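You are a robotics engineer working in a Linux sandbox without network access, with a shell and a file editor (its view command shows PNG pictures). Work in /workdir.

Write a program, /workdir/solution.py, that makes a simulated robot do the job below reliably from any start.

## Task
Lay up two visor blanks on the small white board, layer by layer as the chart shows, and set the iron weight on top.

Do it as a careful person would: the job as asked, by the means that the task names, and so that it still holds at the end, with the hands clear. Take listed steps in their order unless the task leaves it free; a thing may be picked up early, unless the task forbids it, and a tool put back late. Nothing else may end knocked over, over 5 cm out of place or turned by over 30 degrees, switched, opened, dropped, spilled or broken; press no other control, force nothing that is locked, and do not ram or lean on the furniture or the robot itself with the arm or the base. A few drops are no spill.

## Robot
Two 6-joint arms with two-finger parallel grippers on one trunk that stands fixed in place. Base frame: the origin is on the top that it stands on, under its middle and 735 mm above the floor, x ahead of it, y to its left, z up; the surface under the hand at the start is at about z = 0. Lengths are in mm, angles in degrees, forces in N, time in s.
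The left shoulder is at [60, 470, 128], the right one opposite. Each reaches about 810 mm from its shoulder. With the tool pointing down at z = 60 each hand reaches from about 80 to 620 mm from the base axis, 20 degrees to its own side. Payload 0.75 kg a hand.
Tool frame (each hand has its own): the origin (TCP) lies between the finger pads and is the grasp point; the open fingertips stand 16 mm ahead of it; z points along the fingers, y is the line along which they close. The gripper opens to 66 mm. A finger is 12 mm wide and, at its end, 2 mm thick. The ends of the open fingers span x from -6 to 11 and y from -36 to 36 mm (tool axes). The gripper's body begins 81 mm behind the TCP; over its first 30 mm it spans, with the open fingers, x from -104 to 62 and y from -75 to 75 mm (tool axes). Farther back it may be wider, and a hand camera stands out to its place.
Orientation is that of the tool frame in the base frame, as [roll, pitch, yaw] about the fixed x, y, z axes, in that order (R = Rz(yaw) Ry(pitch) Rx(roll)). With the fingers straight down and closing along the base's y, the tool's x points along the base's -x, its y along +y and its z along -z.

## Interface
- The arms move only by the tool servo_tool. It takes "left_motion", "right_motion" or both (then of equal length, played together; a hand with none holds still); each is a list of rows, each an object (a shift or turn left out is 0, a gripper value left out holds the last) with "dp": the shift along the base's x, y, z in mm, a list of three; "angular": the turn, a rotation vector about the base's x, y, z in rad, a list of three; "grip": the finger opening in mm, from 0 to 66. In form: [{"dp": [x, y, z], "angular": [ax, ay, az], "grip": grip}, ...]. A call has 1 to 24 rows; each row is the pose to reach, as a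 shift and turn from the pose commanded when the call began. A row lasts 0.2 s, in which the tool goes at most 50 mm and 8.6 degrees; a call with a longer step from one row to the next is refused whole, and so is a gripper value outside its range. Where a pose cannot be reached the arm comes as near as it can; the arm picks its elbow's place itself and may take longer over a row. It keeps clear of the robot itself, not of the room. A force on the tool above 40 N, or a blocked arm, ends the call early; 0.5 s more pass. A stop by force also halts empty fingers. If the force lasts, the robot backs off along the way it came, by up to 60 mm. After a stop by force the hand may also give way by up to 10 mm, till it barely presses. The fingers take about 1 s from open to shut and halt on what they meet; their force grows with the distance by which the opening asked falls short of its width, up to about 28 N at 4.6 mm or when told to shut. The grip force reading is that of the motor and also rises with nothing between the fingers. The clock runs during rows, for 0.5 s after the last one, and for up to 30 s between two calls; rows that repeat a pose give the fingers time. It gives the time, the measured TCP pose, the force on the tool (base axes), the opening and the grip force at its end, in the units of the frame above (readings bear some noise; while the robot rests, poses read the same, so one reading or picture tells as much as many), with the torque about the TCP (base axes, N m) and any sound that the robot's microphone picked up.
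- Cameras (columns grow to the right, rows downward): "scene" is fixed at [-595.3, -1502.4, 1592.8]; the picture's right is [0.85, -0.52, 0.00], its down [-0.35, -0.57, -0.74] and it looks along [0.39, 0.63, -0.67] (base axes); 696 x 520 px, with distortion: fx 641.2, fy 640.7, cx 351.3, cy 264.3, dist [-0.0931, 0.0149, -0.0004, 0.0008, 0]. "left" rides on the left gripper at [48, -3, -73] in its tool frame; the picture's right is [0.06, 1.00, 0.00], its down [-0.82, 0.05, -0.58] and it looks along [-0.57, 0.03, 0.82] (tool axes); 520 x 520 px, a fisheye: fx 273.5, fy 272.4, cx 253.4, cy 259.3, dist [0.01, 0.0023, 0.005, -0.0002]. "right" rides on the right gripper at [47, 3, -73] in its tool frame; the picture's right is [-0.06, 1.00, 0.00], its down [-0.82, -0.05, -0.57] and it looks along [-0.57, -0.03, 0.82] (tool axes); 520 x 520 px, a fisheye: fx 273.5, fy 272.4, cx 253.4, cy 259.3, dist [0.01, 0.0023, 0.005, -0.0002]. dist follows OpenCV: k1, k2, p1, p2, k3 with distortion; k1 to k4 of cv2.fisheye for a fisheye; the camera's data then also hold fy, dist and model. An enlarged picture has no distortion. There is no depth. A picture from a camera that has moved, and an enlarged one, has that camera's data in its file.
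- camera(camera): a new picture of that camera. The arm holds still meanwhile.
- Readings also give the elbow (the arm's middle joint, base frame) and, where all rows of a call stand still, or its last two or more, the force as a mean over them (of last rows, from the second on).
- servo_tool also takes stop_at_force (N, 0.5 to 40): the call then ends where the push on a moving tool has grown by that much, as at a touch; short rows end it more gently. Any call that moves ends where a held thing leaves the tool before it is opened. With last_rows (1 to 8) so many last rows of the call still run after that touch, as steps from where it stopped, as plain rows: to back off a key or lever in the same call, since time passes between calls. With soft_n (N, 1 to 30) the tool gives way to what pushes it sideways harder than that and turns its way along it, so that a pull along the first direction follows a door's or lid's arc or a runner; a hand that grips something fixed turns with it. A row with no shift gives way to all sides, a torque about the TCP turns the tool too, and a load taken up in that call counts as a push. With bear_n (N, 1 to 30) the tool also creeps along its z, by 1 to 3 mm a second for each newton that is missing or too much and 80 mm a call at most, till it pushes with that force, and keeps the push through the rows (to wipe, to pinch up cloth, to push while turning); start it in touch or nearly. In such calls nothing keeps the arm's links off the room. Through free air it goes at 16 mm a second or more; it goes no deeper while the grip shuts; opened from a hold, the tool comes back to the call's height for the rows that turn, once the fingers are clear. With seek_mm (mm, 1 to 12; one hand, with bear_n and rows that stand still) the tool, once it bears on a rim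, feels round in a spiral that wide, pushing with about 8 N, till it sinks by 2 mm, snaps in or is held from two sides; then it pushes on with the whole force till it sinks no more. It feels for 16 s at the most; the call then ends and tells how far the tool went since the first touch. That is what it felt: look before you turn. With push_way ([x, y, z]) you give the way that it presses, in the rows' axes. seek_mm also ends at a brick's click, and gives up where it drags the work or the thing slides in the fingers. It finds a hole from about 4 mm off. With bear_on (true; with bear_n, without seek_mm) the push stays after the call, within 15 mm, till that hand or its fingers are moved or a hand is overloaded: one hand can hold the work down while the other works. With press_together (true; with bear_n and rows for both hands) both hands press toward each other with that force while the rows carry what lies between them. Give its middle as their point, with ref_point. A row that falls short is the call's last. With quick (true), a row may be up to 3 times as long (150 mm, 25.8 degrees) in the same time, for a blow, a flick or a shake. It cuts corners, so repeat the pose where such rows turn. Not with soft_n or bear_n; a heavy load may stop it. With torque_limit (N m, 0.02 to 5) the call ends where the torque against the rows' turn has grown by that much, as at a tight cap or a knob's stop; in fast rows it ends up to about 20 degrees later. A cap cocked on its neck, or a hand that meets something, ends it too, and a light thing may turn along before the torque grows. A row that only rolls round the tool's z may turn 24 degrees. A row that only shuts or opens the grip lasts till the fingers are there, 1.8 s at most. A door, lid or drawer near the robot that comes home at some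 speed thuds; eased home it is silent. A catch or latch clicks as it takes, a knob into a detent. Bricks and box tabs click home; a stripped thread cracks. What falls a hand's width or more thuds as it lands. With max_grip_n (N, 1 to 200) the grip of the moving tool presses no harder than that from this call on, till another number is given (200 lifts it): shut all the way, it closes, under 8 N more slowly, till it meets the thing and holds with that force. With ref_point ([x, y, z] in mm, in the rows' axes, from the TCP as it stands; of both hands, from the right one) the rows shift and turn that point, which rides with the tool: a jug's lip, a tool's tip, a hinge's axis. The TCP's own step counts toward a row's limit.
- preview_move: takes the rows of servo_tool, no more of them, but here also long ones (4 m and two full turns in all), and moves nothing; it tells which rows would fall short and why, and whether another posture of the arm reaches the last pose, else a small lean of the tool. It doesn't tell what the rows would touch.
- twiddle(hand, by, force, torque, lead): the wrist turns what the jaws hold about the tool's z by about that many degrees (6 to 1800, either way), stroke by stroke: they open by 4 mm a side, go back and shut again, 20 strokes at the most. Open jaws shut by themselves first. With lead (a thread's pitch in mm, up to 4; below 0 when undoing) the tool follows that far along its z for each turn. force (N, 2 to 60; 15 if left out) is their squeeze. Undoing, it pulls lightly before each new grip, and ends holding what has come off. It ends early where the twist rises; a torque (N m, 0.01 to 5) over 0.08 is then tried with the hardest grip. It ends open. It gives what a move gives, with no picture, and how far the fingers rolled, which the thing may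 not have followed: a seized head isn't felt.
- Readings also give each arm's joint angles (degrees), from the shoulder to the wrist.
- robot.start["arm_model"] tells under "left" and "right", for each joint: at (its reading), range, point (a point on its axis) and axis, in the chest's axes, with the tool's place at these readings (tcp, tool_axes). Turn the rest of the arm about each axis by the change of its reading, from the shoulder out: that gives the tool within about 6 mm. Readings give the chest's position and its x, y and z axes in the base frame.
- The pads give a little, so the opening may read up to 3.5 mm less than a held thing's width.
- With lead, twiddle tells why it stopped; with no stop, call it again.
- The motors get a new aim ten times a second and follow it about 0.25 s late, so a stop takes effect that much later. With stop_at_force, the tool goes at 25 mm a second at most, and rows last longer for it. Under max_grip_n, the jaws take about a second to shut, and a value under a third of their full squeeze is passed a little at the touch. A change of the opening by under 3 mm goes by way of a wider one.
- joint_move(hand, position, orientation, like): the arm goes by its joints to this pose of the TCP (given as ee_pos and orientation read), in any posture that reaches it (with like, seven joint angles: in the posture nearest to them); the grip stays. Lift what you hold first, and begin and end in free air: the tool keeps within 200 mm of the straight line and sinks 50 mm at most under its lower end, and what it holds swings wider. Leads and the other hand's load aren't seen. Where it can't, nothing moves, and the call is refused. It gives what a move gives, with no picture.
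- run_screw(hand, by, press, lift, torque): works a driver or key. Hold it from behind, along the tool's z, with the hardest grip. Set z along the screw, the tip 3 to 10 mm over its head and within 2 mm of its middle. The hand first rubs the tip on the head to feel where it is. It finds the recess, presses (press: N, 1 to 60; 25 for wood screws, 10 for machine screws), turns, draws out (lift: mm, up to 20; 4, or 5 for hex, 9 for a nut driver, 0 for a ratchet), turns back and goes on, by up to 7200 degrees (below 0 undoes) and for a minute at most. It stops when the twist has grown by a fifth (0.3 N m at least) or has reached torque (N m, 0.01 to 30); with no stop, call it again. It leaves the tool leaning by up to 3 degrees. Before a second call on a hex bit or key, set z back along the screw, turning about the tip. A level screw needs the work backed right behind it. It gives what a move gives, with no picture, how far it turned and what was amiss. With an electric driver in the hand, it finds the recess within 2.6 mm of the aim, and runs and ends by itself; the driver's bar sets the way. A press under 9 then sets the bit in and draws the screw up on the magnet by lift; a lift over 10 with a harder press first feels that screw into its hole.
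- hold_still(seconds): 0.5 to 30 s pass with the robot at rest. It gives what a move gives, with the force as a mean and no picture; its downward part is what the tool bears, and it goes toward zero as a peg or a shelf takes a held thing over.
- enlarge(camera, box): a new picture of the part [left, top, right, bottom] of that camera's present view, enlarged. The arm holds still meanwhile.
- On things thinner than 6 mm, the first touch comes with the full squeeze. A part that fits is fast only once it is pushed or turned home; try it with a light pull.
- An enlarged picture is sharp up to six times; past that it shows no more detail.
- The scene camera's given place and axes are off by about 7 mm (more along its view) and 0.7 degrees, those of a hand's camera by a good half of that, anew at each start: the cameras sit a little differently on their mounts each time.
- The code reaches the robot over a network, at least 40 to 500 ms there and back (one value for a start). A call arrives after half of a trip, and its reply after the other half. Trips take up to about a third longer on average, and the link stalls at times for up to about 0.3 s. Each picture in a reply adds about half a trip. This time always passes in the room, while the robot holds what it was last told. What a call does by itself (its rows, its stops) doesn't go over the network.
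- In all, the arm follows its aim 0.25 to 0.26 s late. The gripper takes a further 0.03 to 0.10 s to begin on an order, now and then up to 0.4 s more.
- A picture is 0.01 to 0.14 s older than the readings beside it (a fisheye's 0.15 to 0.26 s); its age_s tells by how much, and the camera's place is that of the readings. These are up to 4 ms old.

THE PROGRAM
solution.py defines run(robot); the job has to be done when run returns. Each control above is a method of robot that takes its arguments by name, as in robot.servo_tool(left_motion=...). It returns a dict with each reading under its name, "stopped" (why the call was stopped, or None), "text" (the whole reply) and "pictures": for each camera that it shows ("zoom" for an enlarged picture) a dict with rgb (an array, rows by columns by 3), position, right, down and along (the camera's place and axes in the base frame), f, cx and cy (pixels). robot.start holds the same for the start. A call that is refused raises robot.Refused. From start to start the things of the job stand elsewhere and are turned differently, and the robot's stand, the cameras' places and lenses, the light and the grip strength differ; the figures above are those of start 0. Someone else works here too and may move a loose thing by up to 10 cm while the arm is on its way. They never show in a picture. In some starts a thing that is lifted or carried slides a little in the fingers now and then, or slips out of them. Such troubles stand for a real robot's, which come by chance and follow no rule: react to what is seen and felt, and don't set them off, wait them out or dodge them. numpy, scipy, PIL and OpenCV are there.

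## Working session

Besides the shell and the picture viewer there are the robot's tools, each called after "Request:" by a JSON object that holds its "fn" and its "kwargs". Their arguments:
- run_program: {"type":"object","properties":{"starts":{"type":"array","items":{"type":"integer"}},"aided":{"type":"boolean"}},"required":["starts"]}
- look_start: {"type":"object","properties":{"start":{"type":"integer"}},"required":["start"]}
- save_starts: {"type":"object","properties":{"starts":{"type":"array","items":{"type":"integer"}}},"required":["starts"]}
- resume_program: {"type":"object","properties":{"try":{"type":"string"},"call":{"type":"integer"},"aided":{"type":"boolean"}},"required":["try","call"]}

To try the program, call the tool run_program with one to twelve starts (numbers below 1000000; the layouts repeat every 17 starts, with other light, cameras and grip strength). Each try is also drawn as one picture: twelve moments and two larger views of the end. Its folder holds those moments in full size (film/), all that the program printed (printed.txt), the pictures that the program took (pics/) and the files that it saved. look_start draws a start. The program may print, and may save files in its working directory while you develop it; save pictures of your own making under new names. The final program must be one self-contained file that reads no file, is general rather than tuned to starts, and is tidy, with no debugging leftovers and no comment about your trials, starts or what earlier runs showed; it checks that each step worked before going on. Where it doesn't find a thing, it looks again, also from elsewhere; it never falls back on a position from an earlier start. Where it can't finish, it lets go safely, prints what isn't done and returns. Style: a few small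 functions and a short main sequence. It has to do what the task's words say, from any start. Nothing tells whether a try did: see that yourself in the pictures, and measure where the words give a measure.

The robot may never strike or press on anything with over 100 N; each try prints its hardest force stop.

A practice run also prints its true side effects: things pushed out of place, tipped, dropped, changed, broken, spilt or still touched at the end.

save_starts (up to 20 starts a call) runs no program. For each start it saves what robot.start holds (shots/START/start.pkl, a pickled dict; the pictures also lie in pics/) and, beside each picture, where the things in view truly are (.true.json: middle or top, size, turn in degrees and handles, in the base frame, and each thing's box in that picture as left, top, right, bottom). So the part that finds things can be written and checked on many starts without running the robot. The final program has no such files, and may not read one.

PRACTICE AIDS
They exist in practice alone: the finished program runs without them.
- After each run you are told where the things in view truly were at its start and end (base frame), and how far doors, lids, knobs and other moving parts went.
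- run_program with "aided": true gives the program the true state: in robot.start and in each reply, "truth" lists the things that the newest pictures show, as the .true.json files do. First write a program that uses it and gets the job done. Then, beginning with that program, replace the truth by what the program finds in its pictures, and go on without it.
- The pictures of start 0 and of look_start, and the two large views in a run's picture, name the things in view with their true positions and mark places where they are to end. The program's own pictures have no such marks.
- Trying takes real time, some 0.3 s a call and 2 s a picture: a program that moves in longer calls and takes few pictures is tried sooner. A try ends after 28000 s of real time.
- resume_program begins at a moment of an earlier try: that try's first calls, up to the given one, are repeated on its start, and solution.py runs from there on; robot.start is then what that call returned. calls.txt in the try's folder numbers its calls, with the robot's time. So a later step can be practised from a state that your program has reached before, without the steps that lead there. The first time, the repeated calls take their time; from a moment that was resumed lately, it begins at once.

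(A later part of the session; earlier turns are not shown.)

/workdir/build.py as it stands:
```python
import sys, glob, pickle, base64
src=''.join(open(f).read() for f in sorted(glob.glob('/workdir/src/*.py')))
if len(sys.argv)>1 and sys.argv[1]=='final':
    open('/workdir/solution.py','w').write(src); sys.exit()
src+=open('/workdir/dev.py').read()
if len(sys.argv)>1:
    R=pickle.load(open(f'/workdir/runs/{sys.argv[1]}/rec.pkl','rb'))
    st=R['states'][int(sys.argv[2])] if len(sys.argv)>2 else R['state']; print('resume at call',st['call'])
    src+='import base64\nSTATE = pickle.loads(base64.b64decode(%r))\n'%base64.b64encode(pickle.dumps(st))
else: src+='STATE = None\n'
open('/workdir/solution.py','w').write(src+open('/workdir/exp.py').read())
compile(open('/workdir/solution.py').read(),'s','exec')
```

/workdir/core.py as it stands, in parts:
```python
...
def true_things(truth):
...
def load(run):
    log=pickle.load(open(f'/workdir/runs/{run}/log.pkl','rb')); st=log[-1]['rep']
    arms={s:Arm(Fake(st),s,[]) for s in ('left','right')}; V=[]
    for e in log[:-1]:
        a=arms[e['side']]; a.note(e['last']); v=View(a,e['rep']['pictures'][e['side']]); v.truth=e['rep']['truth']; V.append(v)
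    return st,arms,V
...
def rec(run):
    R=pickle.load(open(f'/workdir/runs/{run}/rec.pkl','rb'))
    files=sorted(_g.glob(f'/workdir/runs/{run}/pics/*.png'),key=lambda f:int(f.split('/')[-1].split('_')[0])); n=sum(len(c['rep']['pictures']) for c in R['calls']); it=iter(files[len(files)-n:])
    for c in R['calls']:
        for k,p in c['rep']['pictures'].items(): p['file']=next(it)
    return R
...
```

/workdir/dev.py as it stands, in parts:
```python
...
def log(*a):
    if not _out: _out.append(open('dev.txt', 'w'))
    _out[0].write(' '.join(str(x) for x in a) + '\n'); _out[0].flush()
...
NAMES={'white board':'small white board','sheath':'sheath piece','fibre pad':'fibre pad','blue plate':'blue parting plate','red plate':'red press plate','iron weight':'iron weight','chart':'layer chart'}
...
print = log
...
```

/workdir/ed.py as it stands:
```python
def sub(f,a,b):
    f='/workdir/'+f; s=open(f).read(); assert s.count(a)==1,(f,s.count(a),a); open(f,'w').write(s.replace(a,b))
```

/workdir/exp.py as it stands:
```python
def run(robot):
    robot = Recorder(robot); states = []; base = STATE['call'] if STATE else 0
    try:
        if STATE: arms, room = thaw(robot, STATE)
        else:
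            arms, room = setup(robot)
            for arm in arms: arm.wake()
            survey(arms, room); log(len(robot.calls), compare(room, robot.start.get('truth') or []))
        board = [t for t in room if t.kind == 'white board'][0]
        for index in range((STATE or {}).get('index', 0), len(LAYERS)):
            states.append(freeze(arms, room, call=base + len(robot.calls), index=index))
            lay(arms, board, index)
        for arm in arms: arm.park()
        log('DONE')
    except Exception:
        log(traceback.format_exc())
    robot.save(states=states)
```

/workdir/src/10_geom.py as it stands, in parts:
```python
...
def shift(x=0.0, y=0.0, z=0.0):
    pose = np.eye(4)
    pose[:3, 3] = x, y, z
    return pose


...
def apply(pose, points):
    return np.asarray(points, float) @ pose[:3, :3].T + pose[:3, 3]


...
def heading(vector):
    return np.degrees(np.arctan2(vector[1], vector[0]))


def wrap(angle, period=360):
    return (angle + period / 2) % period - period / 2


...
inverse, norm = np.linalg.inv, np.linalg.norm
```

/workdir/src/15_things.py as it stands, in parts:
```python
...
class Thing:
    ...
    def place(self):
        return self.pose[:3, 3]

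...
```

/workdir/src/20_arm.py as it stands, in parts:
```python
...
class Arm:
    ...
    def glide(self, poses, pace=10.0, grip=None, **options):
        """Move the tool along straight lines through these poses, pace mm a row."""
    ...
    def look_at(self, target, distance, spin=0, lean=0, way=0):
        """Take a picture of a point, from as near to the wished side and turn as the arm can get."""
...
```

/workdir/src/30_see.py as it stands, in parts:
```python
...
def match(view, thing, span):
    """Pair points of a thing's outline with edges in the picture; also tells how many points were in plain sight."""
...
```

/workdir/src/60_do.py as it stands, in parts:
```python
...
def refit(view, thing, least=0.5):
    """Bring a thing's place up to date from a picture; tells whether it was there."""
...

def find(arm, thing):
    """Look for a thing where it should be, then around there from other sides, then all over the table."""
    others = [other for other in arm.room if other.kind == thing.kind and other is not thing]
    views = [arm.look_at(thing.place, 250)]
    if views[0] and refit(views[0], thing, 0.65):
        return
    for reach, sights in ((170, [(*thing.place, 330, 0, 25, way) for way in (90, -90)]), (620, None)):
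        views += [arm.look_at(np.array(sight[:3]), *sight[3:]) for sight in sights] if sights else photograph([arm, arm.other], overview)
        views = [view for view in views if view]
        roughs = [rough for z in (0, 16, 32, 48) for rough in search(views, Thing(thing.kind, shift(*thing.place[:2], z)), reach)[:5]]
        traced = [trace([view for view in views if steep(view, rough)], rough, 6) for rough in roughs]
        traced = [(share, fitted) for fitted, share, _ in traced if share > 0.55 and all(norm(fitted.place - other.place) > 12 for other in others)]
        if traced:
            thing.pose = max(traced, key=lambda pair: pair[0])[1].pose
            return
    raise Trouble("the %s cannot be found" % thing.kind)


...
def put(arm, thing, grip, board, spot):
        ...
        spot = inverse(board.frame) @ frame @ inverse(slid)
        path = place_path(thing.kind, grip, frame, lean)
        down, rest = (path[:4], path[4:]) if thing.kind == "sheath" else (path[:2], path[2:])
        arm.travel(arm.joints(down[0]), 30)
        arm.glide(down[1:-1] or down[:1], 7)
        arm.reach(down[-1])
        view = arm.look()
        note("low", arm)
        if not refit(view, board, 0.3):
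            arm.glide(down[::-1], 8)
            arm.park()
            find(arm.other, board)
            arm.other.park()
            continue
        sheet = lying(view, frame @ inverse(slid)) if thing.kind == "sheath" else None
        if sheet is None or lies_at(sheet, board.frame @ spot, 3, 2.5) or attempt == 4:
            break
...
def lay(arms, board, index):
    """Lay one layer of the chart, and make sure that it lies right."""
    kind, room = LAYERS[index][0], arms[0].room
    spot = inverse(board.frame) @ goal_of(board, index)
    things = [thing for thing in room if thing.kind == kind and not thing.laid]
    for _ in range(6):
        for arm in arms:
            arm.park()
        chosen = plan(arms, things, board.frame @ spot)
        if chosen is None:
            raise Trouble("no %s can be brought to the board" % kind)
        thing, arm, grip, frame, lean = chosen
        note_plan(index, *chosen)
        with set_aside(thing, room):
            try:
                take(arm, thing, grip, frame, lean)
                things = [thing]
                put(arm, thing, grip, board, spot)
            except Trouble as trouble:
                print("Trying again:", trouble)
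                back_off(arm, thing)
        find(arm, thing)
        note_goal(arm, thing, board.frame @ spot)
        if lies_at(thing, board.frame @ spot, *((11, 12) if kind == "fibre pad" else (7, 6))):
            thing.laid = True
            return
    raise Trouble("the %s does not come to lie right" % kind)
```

View /workdir/view/m.png

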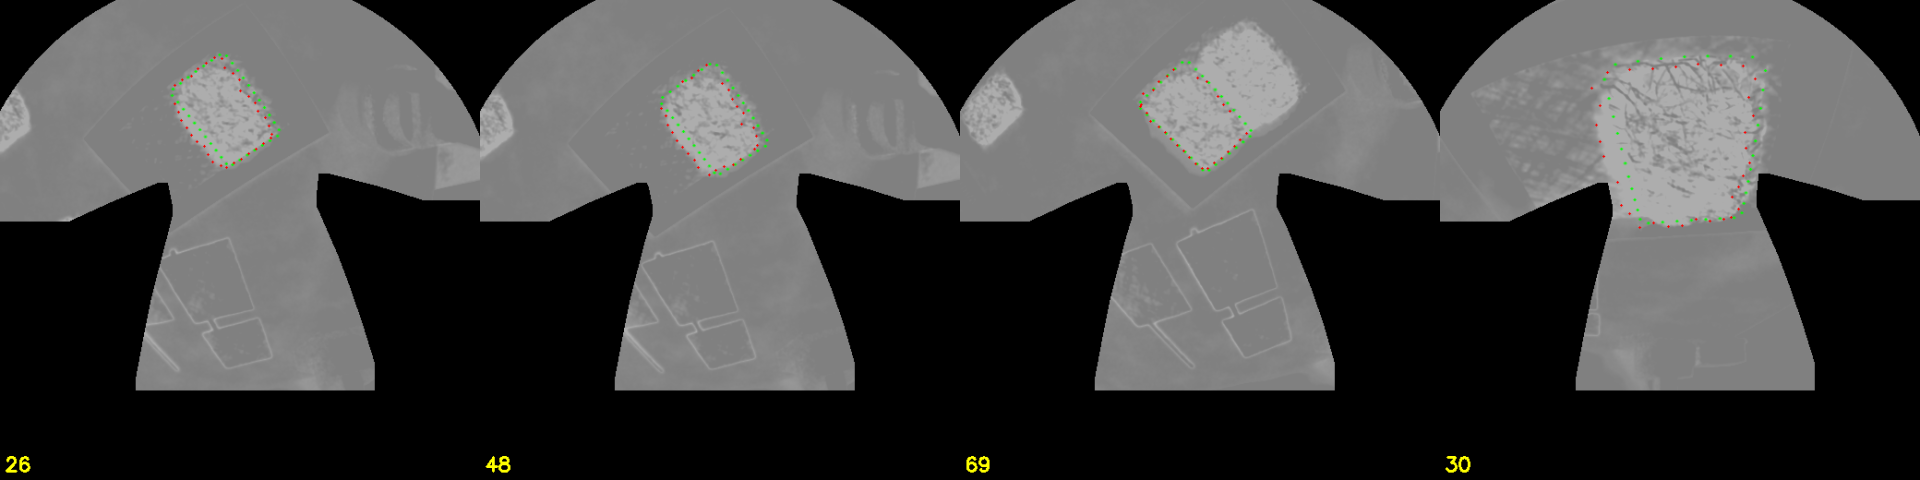

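```bash
cd /workdir && python3 - <<'E'
from ed import sub
f='src/60_do.py'
sub(f,'''def find(arm, thing):''','''def still_there(view, thing):
    """Whether the edges of a thing that are in sight show where they should."""
    (points, *_), clear = match(view, thing, 6)
    note_still(view, thing, len(points), clear)
    return len(points) >= 0.4 * clear


def find(arm, thing):''')
sub(f,"refit(views[0], thing, 0.65)","refit(views[0], thing, 0.45)")
sub(f,"if not refit(view, board, 0.3):","if not still_there(view, board):")
sub(f,"(11, 12) if","(14, 15) if")
sub(f,"        find(arm, thing)\n        note_goal","        find(arm, thing)\n        note_goal")
open('/workdir/dev.py','a').write('''def note_still(view, thing, n, clear):
    log('   still', len(view.arm.robot.calls), thing.kind, n, clear)
''')
E
python3 build.py 018_start3 1
```

```text
resume at call 108
```

Request:
{"fn": "resume_program", "kwargs": {"try": "018_start3", "call": 108, "aided": true}}

```text
start 3: the program ran to its end; ended at 432 s after 70 calls; force stops 0; side effects: none; picture: runs/020_start3/film.png
truly, at the start (base frame, mm): sheath piece middle [255.0, 195.0, 7.0], its own corners [[305.0, 126.0, 12.0], [305.0, 265.0, 12.0], [207.0, 266.0, 1.0], [206.0, 124.0, 1.0]], 100% lying open; sheath piece middle [255.0, 365.0, 7.0], its own corners [[305.0, 295.0, 12.0], [304.0, 435.0, 12.0], [205.0, 435.0, 1.0], [204.0, 294.0, 1.0]], 100% lying open; sheath piece middle [395.0, 195.0, 7.0], its own corners [[445.0, 124.0, 12.0], [443.0, 264.0, 12.0], [346.0, 264.0, 1.0], [346.0, 125.0, 1.0]], 100% lying open; sheath piece middle [395.0, 365.0, 7.0], its own corners [[445.0, 295.0, 12.0], [444.0, 434.0, 12.0], [344.0, 436.0, 1.0], [344.0, 295.0, 1.0]], 100% lying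 open; fibre pad middle [430.0, 60.0, 7.0]; fibre pad middle [430.0, -35.0, 7.0]; fibre pad middle [430.0, -130.0, 7.0]; fibre pad middle [405.0, -226.0, 7.0]; blue parting plate middle [130.0, -252.0, 11.0], turned -55.0 degrees; red press plate middle [463.0, -356.0, 13.0], turned -18.0 degrees; iron weight middle [259.0, -508.0, 23.0], turned -70.0 degrees; small white board middle [193.0, -16.0, 8.0], turned -161.0 degrees; layer chart middle [621.0, -24.0, 133.0], turned -88.0 degrees
truly, at the end (base frame, mm): sheath piece middle [255.0, 195.0, 7.0], its own corners [[305.0, 126.0, 12.0], [305.0, 265.0, 12.0], [207.0, 266.0, 1.0], [206.0, 124.0, 1.0]], 100% lying open; sheath piece middle [255.0, 365.0, 7.0], its own corners [[305.0, 295.0, 12.0], [304.0, 435.0, 12.0], [205.0, 435.0, 1.0], [204.0, 294.0, 1.0]], 100% lying open; sheath piece middle [274.0, -47.0, 24.0], its own corners [[208.0, -102.0, 13.0], [347.0, -84.0, 2.0], [339.0, 8.0, 33.0], [202.0, -10.0, 47.0]], 100% lying open; sheath piece middle [190.0, -19.0, 17.0], its own corners [[238.0, 52.0, 17.0], [107.0, 5.0, 17.0], [140.0, -90.0, 17.0], [273.0, -43.0, 17.0]], 100% lying open; fibre pad middle [430.0, 60.0, 7.0]; fibre pad middle [162.0, -28.0, 25.0]; fibre pad middle [430.0, -130.0, 7.0]; fibre pad middle [225.0, -5.0, 25.0]; blue parting plate middle [130.0, -252.0, 11.0], turned -55.0 degrees; red press plate middle [463.0, -356.0, 13.0], turned -18.0 degrees; iron weight middle [259.0, -508.0, 23.0], turned -70.0 degrees; small white board middle [193.0, -16.0, 8.0], turned -161.0 degrees; layer chart middle [621.0, -24.0, 133.0], turned -88.0 degrees
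```

```bash
cd /workdir && cat $(ls -d runs/* | tail -1)/dev.txt
```

```text
1 fibre pad right [430. -36.   0.] (0, 0, 4.0) 0 180 -20
   fit 5 fibre pad 0.92 moved [ 0.3 -0.4] -2.9 err fibre  [ 0.  -1.3 -0. ] 2.1
   down 10 tip [430.5 -36.9   2.7] w 66.0 [6.4, 7.7, -3.3] 0.1 
   shut 11 tip [430.  -37.2   4.7] w 15.5 [4.6, 5.2, -0.4] 1.7 
   up 12 tip [427.4 -36.4  77.6] w 15.5 [-1.0, 0.2, -5.6] 1.7 
   low 18 tip [160.  -28.3  36.9] w 15.5 [0.9, 0.8, 2.3] 1.6 
   still 18 white board 18 18
   set 19 tip [159.9 -27.4  22.5] w 15.5 [1.2, 1.9, 4.5] 1.6 
   fit 23 fibre pad 0.83 moved [-0.2  9.9] -1.1 err fibre  [8.3 3.3 0. ] -0.8
   SEEN [ 0.2 -9.9  0. ] -1.1 TRUE off goal [-0.1 -1.  -0. ] yaw -0.3 tilt 0.0
2 fibre pad right [ 406. -224.    0.] (0, 0, 4.0) 0 180 -20
   fit 27 fibre pad 0.92 moved [0.4 1.9] 5.2 err fibre  [-0.1 -0.8 -0. ] 0.2
   down 29 tip [ 404.5 -225.2    3.5] w 63.5 [-6.6, -6.3, 1.0] 0.0 
   shut 30 tip [ 405.6 -224.     4.8] w 14.6 [-3.4, -3.4, 2.4] 1.8 
   up 31 tip [ 406.  -226.5   81.8] w 14.6 [-0.2, 0.4, -6.2] 1.5 
   low 40 tip [225.3  -3.7  38.1] w 14.6 [4.7, 10.0, -3.0] 1.4 
   still 40 white board 19 19
   set 41 tip [225.   -7.   21.1] w 14.6 [-2.2, -4.4, 3.0] 2.0 
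   fit 45 fibre pad 0.58 moved [-0.1  1.4] -1.3 err fibre  [ 0.5 -0.7  0. ] -1.2
   SEEN [ 0.1 -1.4  0. ] -1.3 TRUE off goal [ 0.9 -1.1 -0. ] yaw -0.2 tilt 0.0
3 sheath left [396.9 194.1   4.9] (-62, 45.75, 2) 15 105 38
   fit 49 sheath 0.88 moved [-5.5  6.1] -2.0 err sheath [ 0.2  0.4 -1.2] -0.3
   under 59 tip [439.2 236.7   8. ] w 22.0 [3.9, 2.9, 3.3] 0.0 
   shut 62 tip [436.1 236.6  18.4] w 1.6 [3.7, -1.8, -4.1] 31.8 
   up 63 tip [449.8 183.8 153. ] w 1.6 [-0.6, 0.8, -6.2] 32.0 [-34.   6.   6.] c[412.0, 165.0, 89.0]
   low 68 tip [264.3 -40.7  50.9] w 1.6 [2.7, -2.6, 3.9] 31.8 
   still 68 white board 21 26
   fit 68 sheath 0.94 moved [ 18.3 -11. ] 40.5 err sheath [-18.8   6.5  16. ] 40.0
Trying again: the left hand cannot get to the board
Traceback (most recent call last):
  File "solution.py", line 922, in lay
    put(arm, thing, grip, board, spot)
    ~~~^^^^^^^^^^^^^^^^^^^^^^^^^^^^^^^
  File "solution.py", line 864, in put
    raise Trouble("the %s hand cannot get to the board" % arm.side)
<run_path>.Trouble: the left hand cannot get to the board

During handling of the above exception, another exception occurred:

Traceback (most recent call last):
  File "solution.py", line 1041, in run
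    lay(arms, board, index)
    ~~~^^^^^^^^^^^^^^^^^^^^
  File "solution.py", line 925, in lay
    back_off(arm, thing)
    ~~~~~~~~^^^^^^^^^^^^
  File "solution.py", line 902, in back_off
    arm.glide([arm.pose @ shift(z=-20), shift(z=50) @ arm.pose @ shift(z=-20)], 6)
    ~~~~~~~~~^^^^^^^^^^^^^^^^^^^^^^^^^^^^^^^^^^^^^^^^^^^^^^^^^^^^^^^^^^^^^^^^^^^^^
  File "solution.py", line 304, in glide
    raise Trouble("the %s arm cannot reach there" % self.side)
<run_path>.Trouble: the left arm cannot reach there
```

```bash
cd /workdir && python3 t13.py 020_start3 49:sheath 64: 68: 2>&1 | tail -12; python3 - <<'E'
import pickle
R=pickle.load(open('/workdir/runs/020_start3/rec.pkl','rb'))
for i,c in enumerate(R['calls']):
    if c['name']=='camera' and i>45:
        print(i+1,[(t['centre'],t['own_corners']) for t in c['rep']['truth'] if 'sheath' in t['name'] and t['centre'][1]<300 and t['centre'][:2]!=[255,195]])
E
```

```text
49 sheath [390.61 188.25   5.51] [-0.51  0.89 -0.06] -0.4066826215256327 0.9705882352941176
49 [([391.0, 188.0, 6.0], [[438.0, 116.0, 12.0], [441.0, 256.0, 12.0], [344.0, 260.0, 1.0], [339.0, 121.0, 1.0]]), ([190.0, -19.0, 17.0], [[238.0, 52.0, 17.0], [107.0, 5.0, 17.0], [140.0, -90.0, 17.0], [273.0, -43.0, 17.0]])]
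64 [([412.0, 165.0, 89.0], [[471.0, 140.0, 31.0], [451.0, 188.0, 157.0], [354.0, 191.0, 146.0], [374.0, 150.0, 15.0]]), ([190.0, -19.0, 17.0], [[238.0, 52.0, 17.0], [107.0, 5.0, 17.0], [140.0, -90.0, 17.0], [273.0, -43.0, 17.0]])]
68 [([189.0, -36.0, 39.0], [[163.0, -116.0, 19.0], [268.0, -40.0, 53.0], [214.0, 41.0, 64.0], [105.0, -38.0, 38.0]]), ([190.0, -19.0, 17.0], [[238.0, 52.0, 17.0], [107.0, 5.0, 17.0], [140.0, -90.0, 17.0], [273.0, -43.0, 17.0]])]
```

View /workdir/view/m.png

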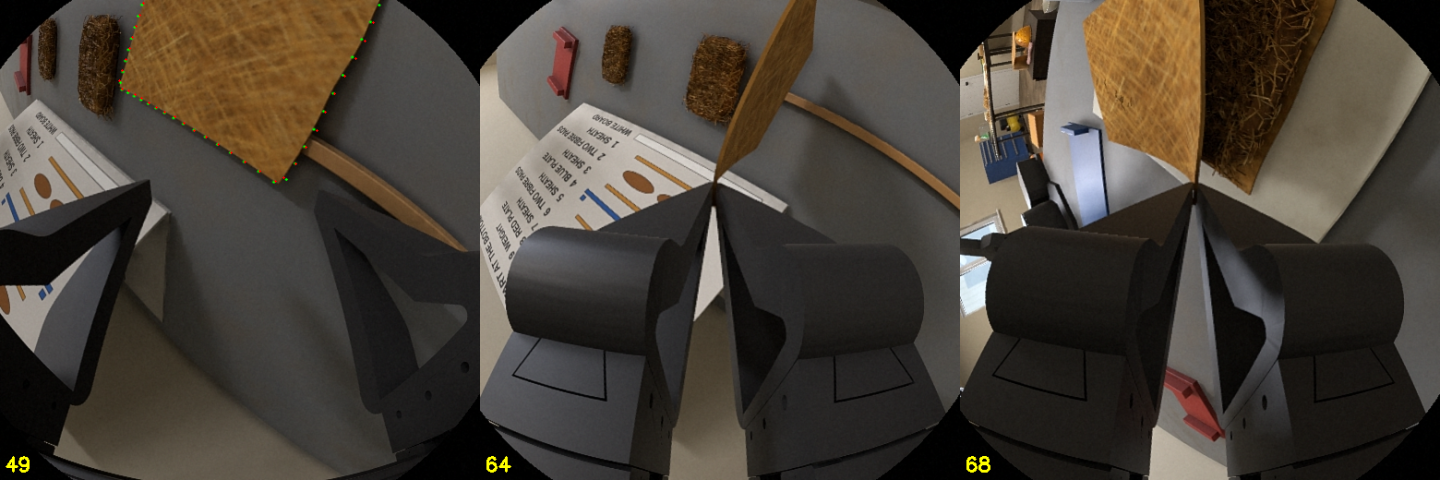

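```bash
cd /workdir && cat t9.py && time python3 t9.py 2>&1 | tail -40
```

```text
exec(open('/workdir/core.py').read())
import sys,time
for s in (map(int,sys.argv[1:]) if len(sys.argv)>1 else range(17)):
    st=start(s); arms,room=set_up(Fake(st)); T=true_things(st['truth']); room+=T+[Thing('batten',pick_frames(t)[0]) for t in T if t.kind=='sheath']
    room[0].pose[1,3]=max(room[0].place[1],max(t.place[1] for t in T)+220)
    for a in arms: a.reading=PARKED.copy()
    board=[t for t in T if t.kind=='white board'][0]; free=list(T); out=[]; t0=time.time()
    for i,(k,*_) in enumerate(LAYERS):
        g=goal_of(board,i); c=[t for t in free if t.kind==k]; p=plan(arms,c,g)
        if p is None:
            out.append(k[0]+':NONE'); t=c[0]
            if len(sys.argv)==2:
                for t in c:
                    for a in arms:
                        with set_aside(t,room): print(t.place,a.side,[(gr.leans[0],round(min(99,best_end(a,pick_path,k,gr,pick_frames(t))[0])),round(min(99,best_end(a,place_path,k,gr,alike(k,g))[0]))) for gr in grips(k)])
        else:
            t,a,gr,fr,ln=p
            out.append('%s:%s%d'%(k[0],a.side[0].upper(),plan.cost+t.place[0]*(k=='sheath'))+('(%d,%d x%d k%d)'%(t.place[0]>320,t.place[1]>min(u['centre'][1] for u in st['truth'] if 'sheath' in u['name'])+80,gr.tip[0],gr.way+90) if k=='sheath' else '/%d'%ln))
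        free.remove(t); t.pose=g
    print(s,board.place[:2].round(),round(board.yaw),' '.join(out),'%.0fs'%(time.time()-t0),flush=True)
0 [214. -32.] -119 s:L56(1,0 x-62 k45) f:R48/-20 f:R48/20 s:L52(1,1 x62 k-75) b:R18/0 s:L53(0,0 x-62 k45) f:R57/-30 f:L58/-20 s:L51(0,1 x62 k-15) r:R6/0 i:R0/0 8s
1 [241.  46.] -90 s:L50(1,0 x-62 k45) f:R48/20 f:L48/20 s:L45(1,1 x-62 k45) b:R18/0 s:L43(0,0 x-62 k45) f:R49/20 f:L58/-20 s:L41(0,1 x-62 k45) r:R6/0 i:R5/10 8s
2 [275.  40.] -90 s:L55(1,1 x-62 k45) f:L48/20 f:R48/20 s:L43(1,0 x-62 k60) b:R18/0 s:L43(0,0 x-62 k45) f:R50/30 f:L59/-20 s:L41(0,1 x-62 k45) r:R6/0 i:R5/10 8s
3 [193. -16.] -161 s:L69(1,1 x62 k-75) f:R48/-20 f:R48/20 s:L61(1,0 x-62 k105) b:R18/0 s:L55(0,1 x62 k-30) f:R49/-20 f:L58/-20 s:L49(0,0 x-30 k0) r:R6/0 i:R0/0 9s
4 [246. 180.] 178 s:L44(1,1 x0 k0) f:L48/20 f:L48/20 s:L45(1,0 x-62 k60) b:L18/0 s:L30(0,0 x0 k0) f:R53/-40 f:L57/10 s:L26(0,1 x0 k0) r:R22/-40 i:R21/-40 7s
5 [227.  31.] -164 s:L68(1,1 x62 k-75) f:R48/20 f:R48/-20 s:L61(1,0 x-62 k105) b:R19/0 s:L54(0,0 x0 k-15) f:L53/10 f:L58/-20 s:L46(0,1 x62 k-60) r:R6/0 i:R0/0 10s
6 [183.  57.] -92 s:L51(1,1 x-30 k0) f:L48/-20 f:R48/-20 s:L66(1,0 x62 k-105) b:R18/0 s:L33(0,0 x0 k0) f:L58/20 f:R50/20 s:L33(0,1 x0 k0) r:R6/0 i:R0/0 9s
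7 [248.  35.] 107 s:L50(1,1 x0 k0) f:L48/20 f:R48/-20 s:L72(1,0 x-62 k90) b:R18/0 s:L30(0,0 x0 k0) f:R49/20 f:L58/20 s:L28(0,1 x0 k0) r:R6/0 i:R0/0 8s
8 [245.  98.] -92 s:L46(1,1 x0 k0) f:L48/20 f:R48/20 s:L39(1,0 x-62 k45) b:R18/0 s:L32(0,0 x0 k0) f:L57/-20 f:R50/20 s:L29(0,1 x0 k0) r:R6/0 i:R10/20 7s
9 [211. -22.] 57 s:L59(1,0 x-62 k45) f:L48/20 f:R48/20 s:L49(1,1 x62 k-75) b:R18/0 s:L56(0,0 x-62 k60) f:R49/20 f:L57/10 s:L51(0,1 x62 k-60) r:R6/0 i:R0/0 9s
10 [289.  52.] -84 s:L55(1,1 x-62 k45) f:L48/-20 f:R48/20 s:L65(1,0 x62 k-105) b:R18/0 s:L43(0,0 x-62 k45) f:R50/-30 f:L58/10 s:L41(0,1 x30 k0) r:R6/0 i:R5/10 9s
11 [230.  36.] -101 s:L50(1,0 x-62 k45) f:L48/20 f:R48/20 s:L45(1,1 x-62 k45) b:R18/0 s:L43(0,0 x-62 k45) f:R50/-30 f:L57/10 s:L41(0,1 x-62 k45) r:R6/0 i:R0/0 8s
12 [251.  58.] -88 s:L52(1,1 x0 k0) f:L48/20 f:R48/-20 s:L40(1,0 x-62 k60) b:R18/0 s:L41(0,0 x0 k0) f:R50/-30 f:L57/10 s:L41(0,1 x-62 k45) r:R6/0 i:R5/10 8s
13 [188. -51.] 62 s:L53(1,0 x-62 k45) f:R48/-20 f:R48/20 s:L51(1,1 x-62 k45) b:R18/0 s:L48(0,0 x-62 k45) f:R49/20 f:L58/20 s:L53(0,1 x62 k-75) r:R6/0 i:R0/0 8s
14 [242.  53.] -81 s:L46(1,1 x0 k0) f:R48/20 f:R48/20 s:L60(1,0 x-62 k90) b:R18/0 s:L33(0,0 x0 k0) f:L49/-20 f:L57/10 s:L33(0,1 x0 k0) r:R6/0 i:R5/10 8s
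15 [198.  12.] 28 s:L64(1,1 x0 k0) f:R48/-20 f:R48/-20 s:L58(1,0 x-62 k90) b:R18/0 s:L45(0,0 x0 k0) f:L49/20 f:L58/-20 s:L40(0,1 x0 k0) r:R6/0 i:R0/0 8s
16 [283.  34.] -84 s:L55(1,1 x-62 k45) f:L48/20 f:R48/-20 s:L61(1,0 x-62 k90) b:R18/0 s:L43(0,0 x-62 k45) f:R49/20 f:L57/10 s:L41(0,1 x-62 k45) r:R6/0 i:R5/10 8s
real	2m19.614s
user	2m18.835s
sys	0m0.113s
```

```bash
cd /workdir && cp exp.py exp_full.py && cat >> exp.py <<'E'
def lying(view, goal):
    u = max((t for t in view.arm.robot.truth if t['name'] == NAMES['sheath']), key=lambda t: t['centre'][2])
    log('   LOW', apply(inverse(goal), u['own_corners']).round().astype(int).tolist())
def find(arm, thing, old=find):
    if thing.kind == 'sheath' and thing.place[2] > 12:
        v = arm.look_at(thing.place, 250); keep = thing.pose; refit(v, thing, 0.45); thing.pose = keep
    else: old(arm, thing)
def off_goal(robot, kind, goal):
    c = [u for u in true_things(robot.truth) if u.kind == kind]
    if not c: return 'unseen'
    u = min(c, key=lambda u: norm((u.place - goal[:3, 3]) * [1, 1, 8])); d = inverse(goal) @ u.pose
    return 'off goal %s yaw %.1f tilt %.1f' % (d[:3, 3], wrap(heading(d[:, 0]), 180), np.degrees(np.arccos(d[2, 2])))
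E
python3 - <<'E'
from ed import sub
sub('src/60_do.py',"    arm.glide([arm.pose @ shift(z=-20), shift(z=50) @ arm.pose @ shift(z=-20)], 6)","    for step in (arm.pose @ shift(z=-20), shift(z=50) @ arm.pose @ shift(z=-20)):\n        with contextlib.suppress(Trouble):\n            arm.glide([step], 6)")
E
python3 build.py
```

```text
(no output)
```

Request:
{"fn": "run_program", "kwargs": {"starts": [1,4,8,12], "aided": true}}

```text
start 1: the program ran to its end; ended at 739 s after 332 calls; force stops 0; side effects: none; picture: runs/021_start1/film.png
truly, at the start (base frame, mm): sheath piece middle [255.0, 245.0, 7.0], its own corners [[305.0, 176.0, 12.0], [305.0, 315.0, 12.0], [207.0, 316.0, 1.0], [206.0, 174.0, 1.0]], 100% lying open; sheath piece middle [255.0, 415.0, 7.0], its own corners [[305.0, 345.0, 12.0], [304.0, 485.0, 12.0], [205.0, 485.0, 1.0], [204.0, 344.0, 1.0]], 100% lying open; sheath piece middle [395.0, 245.0, 7.0], its own corners [[445.0, 174.0, 12.0], [443.0, 314.0, 12.0], [346.0, 314.0, 1.0], [346.0, 175.0, 1.0]], 100% lying open; sheath piece middle [395.0, 415.0, 7.0], its own corners [[445.0, 345.0, 12.0], [444.0, 484.0, 12.0], [344.0, 486.0, 1.0], [344.0, 345.0, 1.0]], 100% lying open; fibre pad middle [430.0, 110.0, 7.0]; fibre pad middle [430.0, 15.0, 7.0]; fibre pad middle [430.0, -80.0, 7.0]; fibre pad middle [405.0, -176.0, 7.0]; blue parting plate middle [262.0, -197.0, 11.0], turned 61.0 degrees; red press plate middle [531.0, -367.0, 13.0], turned 26.0 degrees; iron weight middle [216.0, -367.0, 23.0], turned -131.0 degrees; small white board middle [241.0, 46.0, 8.0], turned -90.0 degrees; layer chart middle [600.0, 9.0, 133.0], turned -86.0 degrees
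truly, at the end (base frame, mm): sheath piece middle [229.0, 62.0, 33.0], its own corners [[282.0, -4.0, 30.0], [276.0, 134.0, 32.0], [178.0, 131.0, 36.0], [182.0, -11.0, 34.0]], 100% lying open; sheath piece middle [245.0, 45.0, 42.0], its own corners [[295.0, -26.0, 35.0], [296.0, 115.0, 38.0], [197.0, 115.0, 48.0], [194.0, -23.0, 45.0]], 100% lying open; sheath piece middle [251.0, 50.0, 26.0], its own corners [[303.0, -18.0, 23.0], [299.0, 119.0, 24.0], [199.0, 120.0, 28.0], [202.0, -21.0, 27.0]], 100% lying open; fibre pad middle [242.0, 83.0, 37.0]; fibre pad middle [239.0, 7.0, 37.0]; blue parting plate middle [244.0, 48.0, 38.0], turned -90.0 degrees; red press plate middle [248.0, 41.0, 55.0], turned 90.0 degrees; iron weight middle [247.0, 44.0, 75.0], turned -127.0 degrees; small white board middle [241.0, 46.0, 8.0], turned -90.0 degrees

start 4: the program ran to its end; ended at 1209 s after 548 calls; force stops 0; side effects: none; picture: runs/021_start4/film.png
truly, at the start (base frame, mm): sheath piece middle [255.0, 345.0, 7.0], its own corners [[305.0, 276.0, 12.0], [305.0, 415.0, 12.0], [207.0, 416.0, 1.0], [206.0, 274.0, 1.0]], 100% lying open; sheath piece middle [255.0, 515.0, 7.0], its own corners [[305.0, 445.0, 12.0], [304.0, 585.0, 12.0], [205.0, 585.0, 1.0], [204.0, 444.0, 1.0]], 100% lying open; sheath piece middle [395.0, 345.0, 7.0], its own corners [[445.0, 274.0, 12.0], [443.0, 414.0, 12.0], [346.0, 414.0, 1.0], [346.0, 275.0, 1.0]], 100% lying open; sheath piece middle [395.0, 515.0, 7.0], its own corners [[445.0, 445.0, 12.0], [444.0, 584.0, 12.0], [344.0, 586.0, 1.0], [344.0, 445.0, 1.0]], 100% lying open; fibre pad middle [430.0, 210.0, 7.0]; fibre pad middle [430.0, 115.0, 7.0]; fibre pad middle [430.0, 20.0, 7.0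]; fibre pad middle [405.0, -76.0, 7.0]; blue parting plate middle [207.0, -114.0, 11.0], turned 127.0 degrees; red press plate middle [375.0, -328.0, 13.0], turned -9.0 degrees; iron weight middle [136.0, -344.0, 23.0], turned 1.0 degrees; small white board middle [246.0, 180.0, 8.0], turned 178.0 degrees; layer chart middle [600.0, 141.0, 133.0], turned -96.0 degrees
truly, at the end (base frame, mm): sheath piece middle [243.0, 284.0, 15.0], its own corners [[315.0, 329.0, 11.0], [177.0, 337.0, 1.0], [169.0, 242.0, 23.0], [310.0, 233.0, 33.0]], 100% lying open; sheath piece middle [244.0, 289.0, 30.0], its own corners [[316.0, 335.0, 21.0], [176.0, 340.0, 13.0], [172.0, 243.0, 37.0], [312.0, 236.0, 47.0]], 100% lying open; sheath piece middle [247.0, 187.0, 31.0], its own corners [[317.0, 239.0, 29.0], [176.0, 235.0, 30.0], [178.0, 137.0, 33.0], [317.0, 140.0, 33.0]], 100% lying open; sheath piece middle [247.0, 181.0, 17.0], its own corners [[319.0, 229.0, 17.0], [180.0, 234.0, 17.0], [175.0, 133.0, 17.0], [316.0, 127.0, 17.0]], 100% lying open; fibre pad middle [204.0, 288.0, 18.0]; fibre pad middle [212.0, 182.0, 24.0]; fibre pad middle [274.0, 280.0, 24.0]; fibre pad middle [279.0, 175.0, 24.0]; blue parting plate middle [249.0, 183.0, 44.0], turned -2.0 degrees; red press plate middle [247.0, 180.0, 49.0], turned -2.0 degrees; iron weight middle [136.0, -344.0, 23.0], turned 1.0 degrees; small white board middle [246.0, 180.0, 8.0], turned 178.0 degrees

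start 8: the program ran to its end; ended at 387 s after 171 calls; force stops 0; side effects: none; picture: runs/021_start8/film.png
truly, at the start (base frame, mm): sheath piece middle [255.0, 295.0, 7.0], its own corners [[305.0, 226.0, 12.0], [305.0, 365.0, 12.0], [207.0, 366.0, 1.0], [206.0, 224.0, 1.0]], 100% lying open; sheath piece middle [255.0, 465.0, 7.0], its own corners [[305.0, 395.0, 12.0], [304.0, 535.0, 12.0], [205.0, 535.0, 1.0], [204.0, 394.0, 1.0]], 100% lying open; sheath piece middle [395.0, 295.0, 7.0], its own corners [[445.0, 224.0, 12.0], [443.0, 365.0, 12.0], [346.0, 365.0, 1.0], [346.0, 225.0, 1.0]], 100% lying open; sheath piece middle [394.0, 465.0, 7.0], its own corners [[445.0, 395.0, 12.0], [444.0, 535.0, 12.0], [344.0, 536.0, 1.0], [344.0, 395.0, 1.0]], 100% lying open; fibre pad middle [430.0, 160.0, 7.0]; fibre pad middle [430.0, 65.0, 7.0]; fibre pad middle [430.0, -30.0, 7.0]; fibre pad middle [405.0, -126.0, 7.0]; blue parting plate middle [148.0, -146.0, 11.0], turned -72.0 degrees; red press plate middle [467.0, -332.0, 13.0], turned -107.0 degrees; iron weight middle [197.0, -320.0, 23.0], turned 147.0 degrees; small white board middle [245.0, 98.0, 8.0], turned -92.0 degrees; layer chart middle [592.0, 62.0, 133.0], turned -92.0 degrees
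truly, at the end (base frame, mm): sheath piece middle [255.0, 295.0, 7.0], its own corners [[305.0, 226.0, 12.0], [305.0, 365.0, 12.0], [207.0, 366.0, 1.0], [206.0, 224.0, 1.0]], 100% lying open; sheath piece middle [255.0, 465.0, 7.0], its own corners [[305.0, 395.0, 12.0], [304.0, 535.0, 12.0], [205.0, 535.0, 1.0], [204.0, 394.0, 1.0]], 100% lying open; sheath piece middle [395.0, 295.0, 7.0], its own corners [[445.0, 224.0, 12.0], [443.0, 365.0, 12.0], [346.0, 365.0, 1.0], [346.0, 225.0, 1.0]], 100% lying open; sheath piece middle [248.0, 98.0, 17.0], its own corners [[199.0, 169.0, 17.0], [196.0, 29.0, 17.0], [297.0, 25.0, 17.0], [300.0, 166.0, 17.0]], 100% lying open; fibre pad middle [430.0, 160.0, 7.0]; fibre pad middle [264.0, 103.0, 30.0]; fibre pad middle [244.0, 138.0, 46.0]; fibre pad middle [405.0, -126.0, 7.0]; blue parting plate middle [148.0, -146.0, 11.0], turned -72.0 degrees; red press plate middle [467.0, -332.0, 13.0], turned -107.0 degrees; iron weight middle [197.0, -320.0, 23.0], turned 147.0 degrees; small white board middle [245.0, 98.0, 8.0], turned -92.0 degrees

start 12: the program ran to its end; ended at 639 s after 259 calls; force stops 0; side effects: none; picture: runs/021_start12/film.png
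truly, at the start (base frame, mm): sheath piece middle [255.0, 245.0, 7.0], its own corners [[305.0, 176.0, 12.0], [305.0, 315.0, 12.0], [207.0, 316.0, 1.0], [206.0, 174.0, 1.0]], 100% lying open; sheath piece middle [255.0, 415.0, 7.0], its own corners [[305.0, 345.0, 12.0], [304.0, 485.0, 12.0], [205.0, 485.0, 1.0], [204.0, 344.0, 1.0]], 100% lying open; sheath piece middle [395.0, 245.0, 7.0], its own corners [[445.0, 174.0, 12.0], [443.0, 315.0, 12.0], [346.0, 315.0, 1.0], [346.0, 175.0, 1.0]], 100% lying open; sheath piece middle [395.0, 415.0, 7.0], its own corners [[445.0, 345.0, 12.0], [444.0, 485.0, 12.0], [344.0, 486.0, 1.0], [344.0, 345.0, 1.0]], 100% lying open; fibre pad middle [430.0, 110.0, 7.0]; fibre pad middle [430.0, 15.0, 7.0]; fibre pad middle [430.0, -80.0, 7.0]; fibre pad middle [405.0, -176.0, 7.0]; blue parting plate middle [94.0, -231.0, 11.0], turned -49.0 degrees; red press plate middle [515.0, -351.0, 13.0], turned -143.0 degrees; iron weight middle [315.0, -352.0, 23.0], turned 164.0 degrees; small white board middle [251.0, 58.0, 8.0], turned -88.0 degrees; layer chart middle [624.0, 59.0, 133.0], turned -89.0 degrees
truly, at the end (base frame, mm): sheath piece middle [247.0, 35.0, 39.0], its own corners [[303.0, -30.0, 37.0], [292.0, 108.0, 39.0], [194.0, 102.0, 40.0], [203.0, -40.0, 39.0]], 100% lying open; sheath piece middle [255.0, 415.0, 7.0], its own corners [[305.0, 345.0, 12.0], [304.0, 485.0, 12.0], [205.0, 485.0, 1.0], [204.0, 344.0, 1.0]], 100% lying open; sheath piece middle [255.0, 61.0, 33.0], its own corners [[310.0, -7.0, 31.0], [299.0, 132.0, 32.0], [202.0, 127.0, 34.0], [212.0, -12.0, 32.0]], 100% lying open; sheath piece middle [251.0, 60.0, 17.0], its own corners [[299.0, -11.0, 17.0], [304.0, 128.0, 17.0], [203.0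, 133.0, 17.0], [197.0, -8.0, 17.0]], 100% lying open; fibre pad middle [429.0, 110.0, 7.0]; fibre pad middle [249.0, 24.0, 24.0]; fibre pad middle [253.0, 1.0, 46.0]; blue parting plate middle [251.0, 47.0, 45.0], turned 92.0 degrees; red press plate middle [515.0, -351.0, 13.0], turned -143.0 degrees; iron weight middle [315.0, -352.0, 23.0], turned 164.0 degrees; small white board middle [251.0, 58.0, 8.0], turned -88.0 degrees
```

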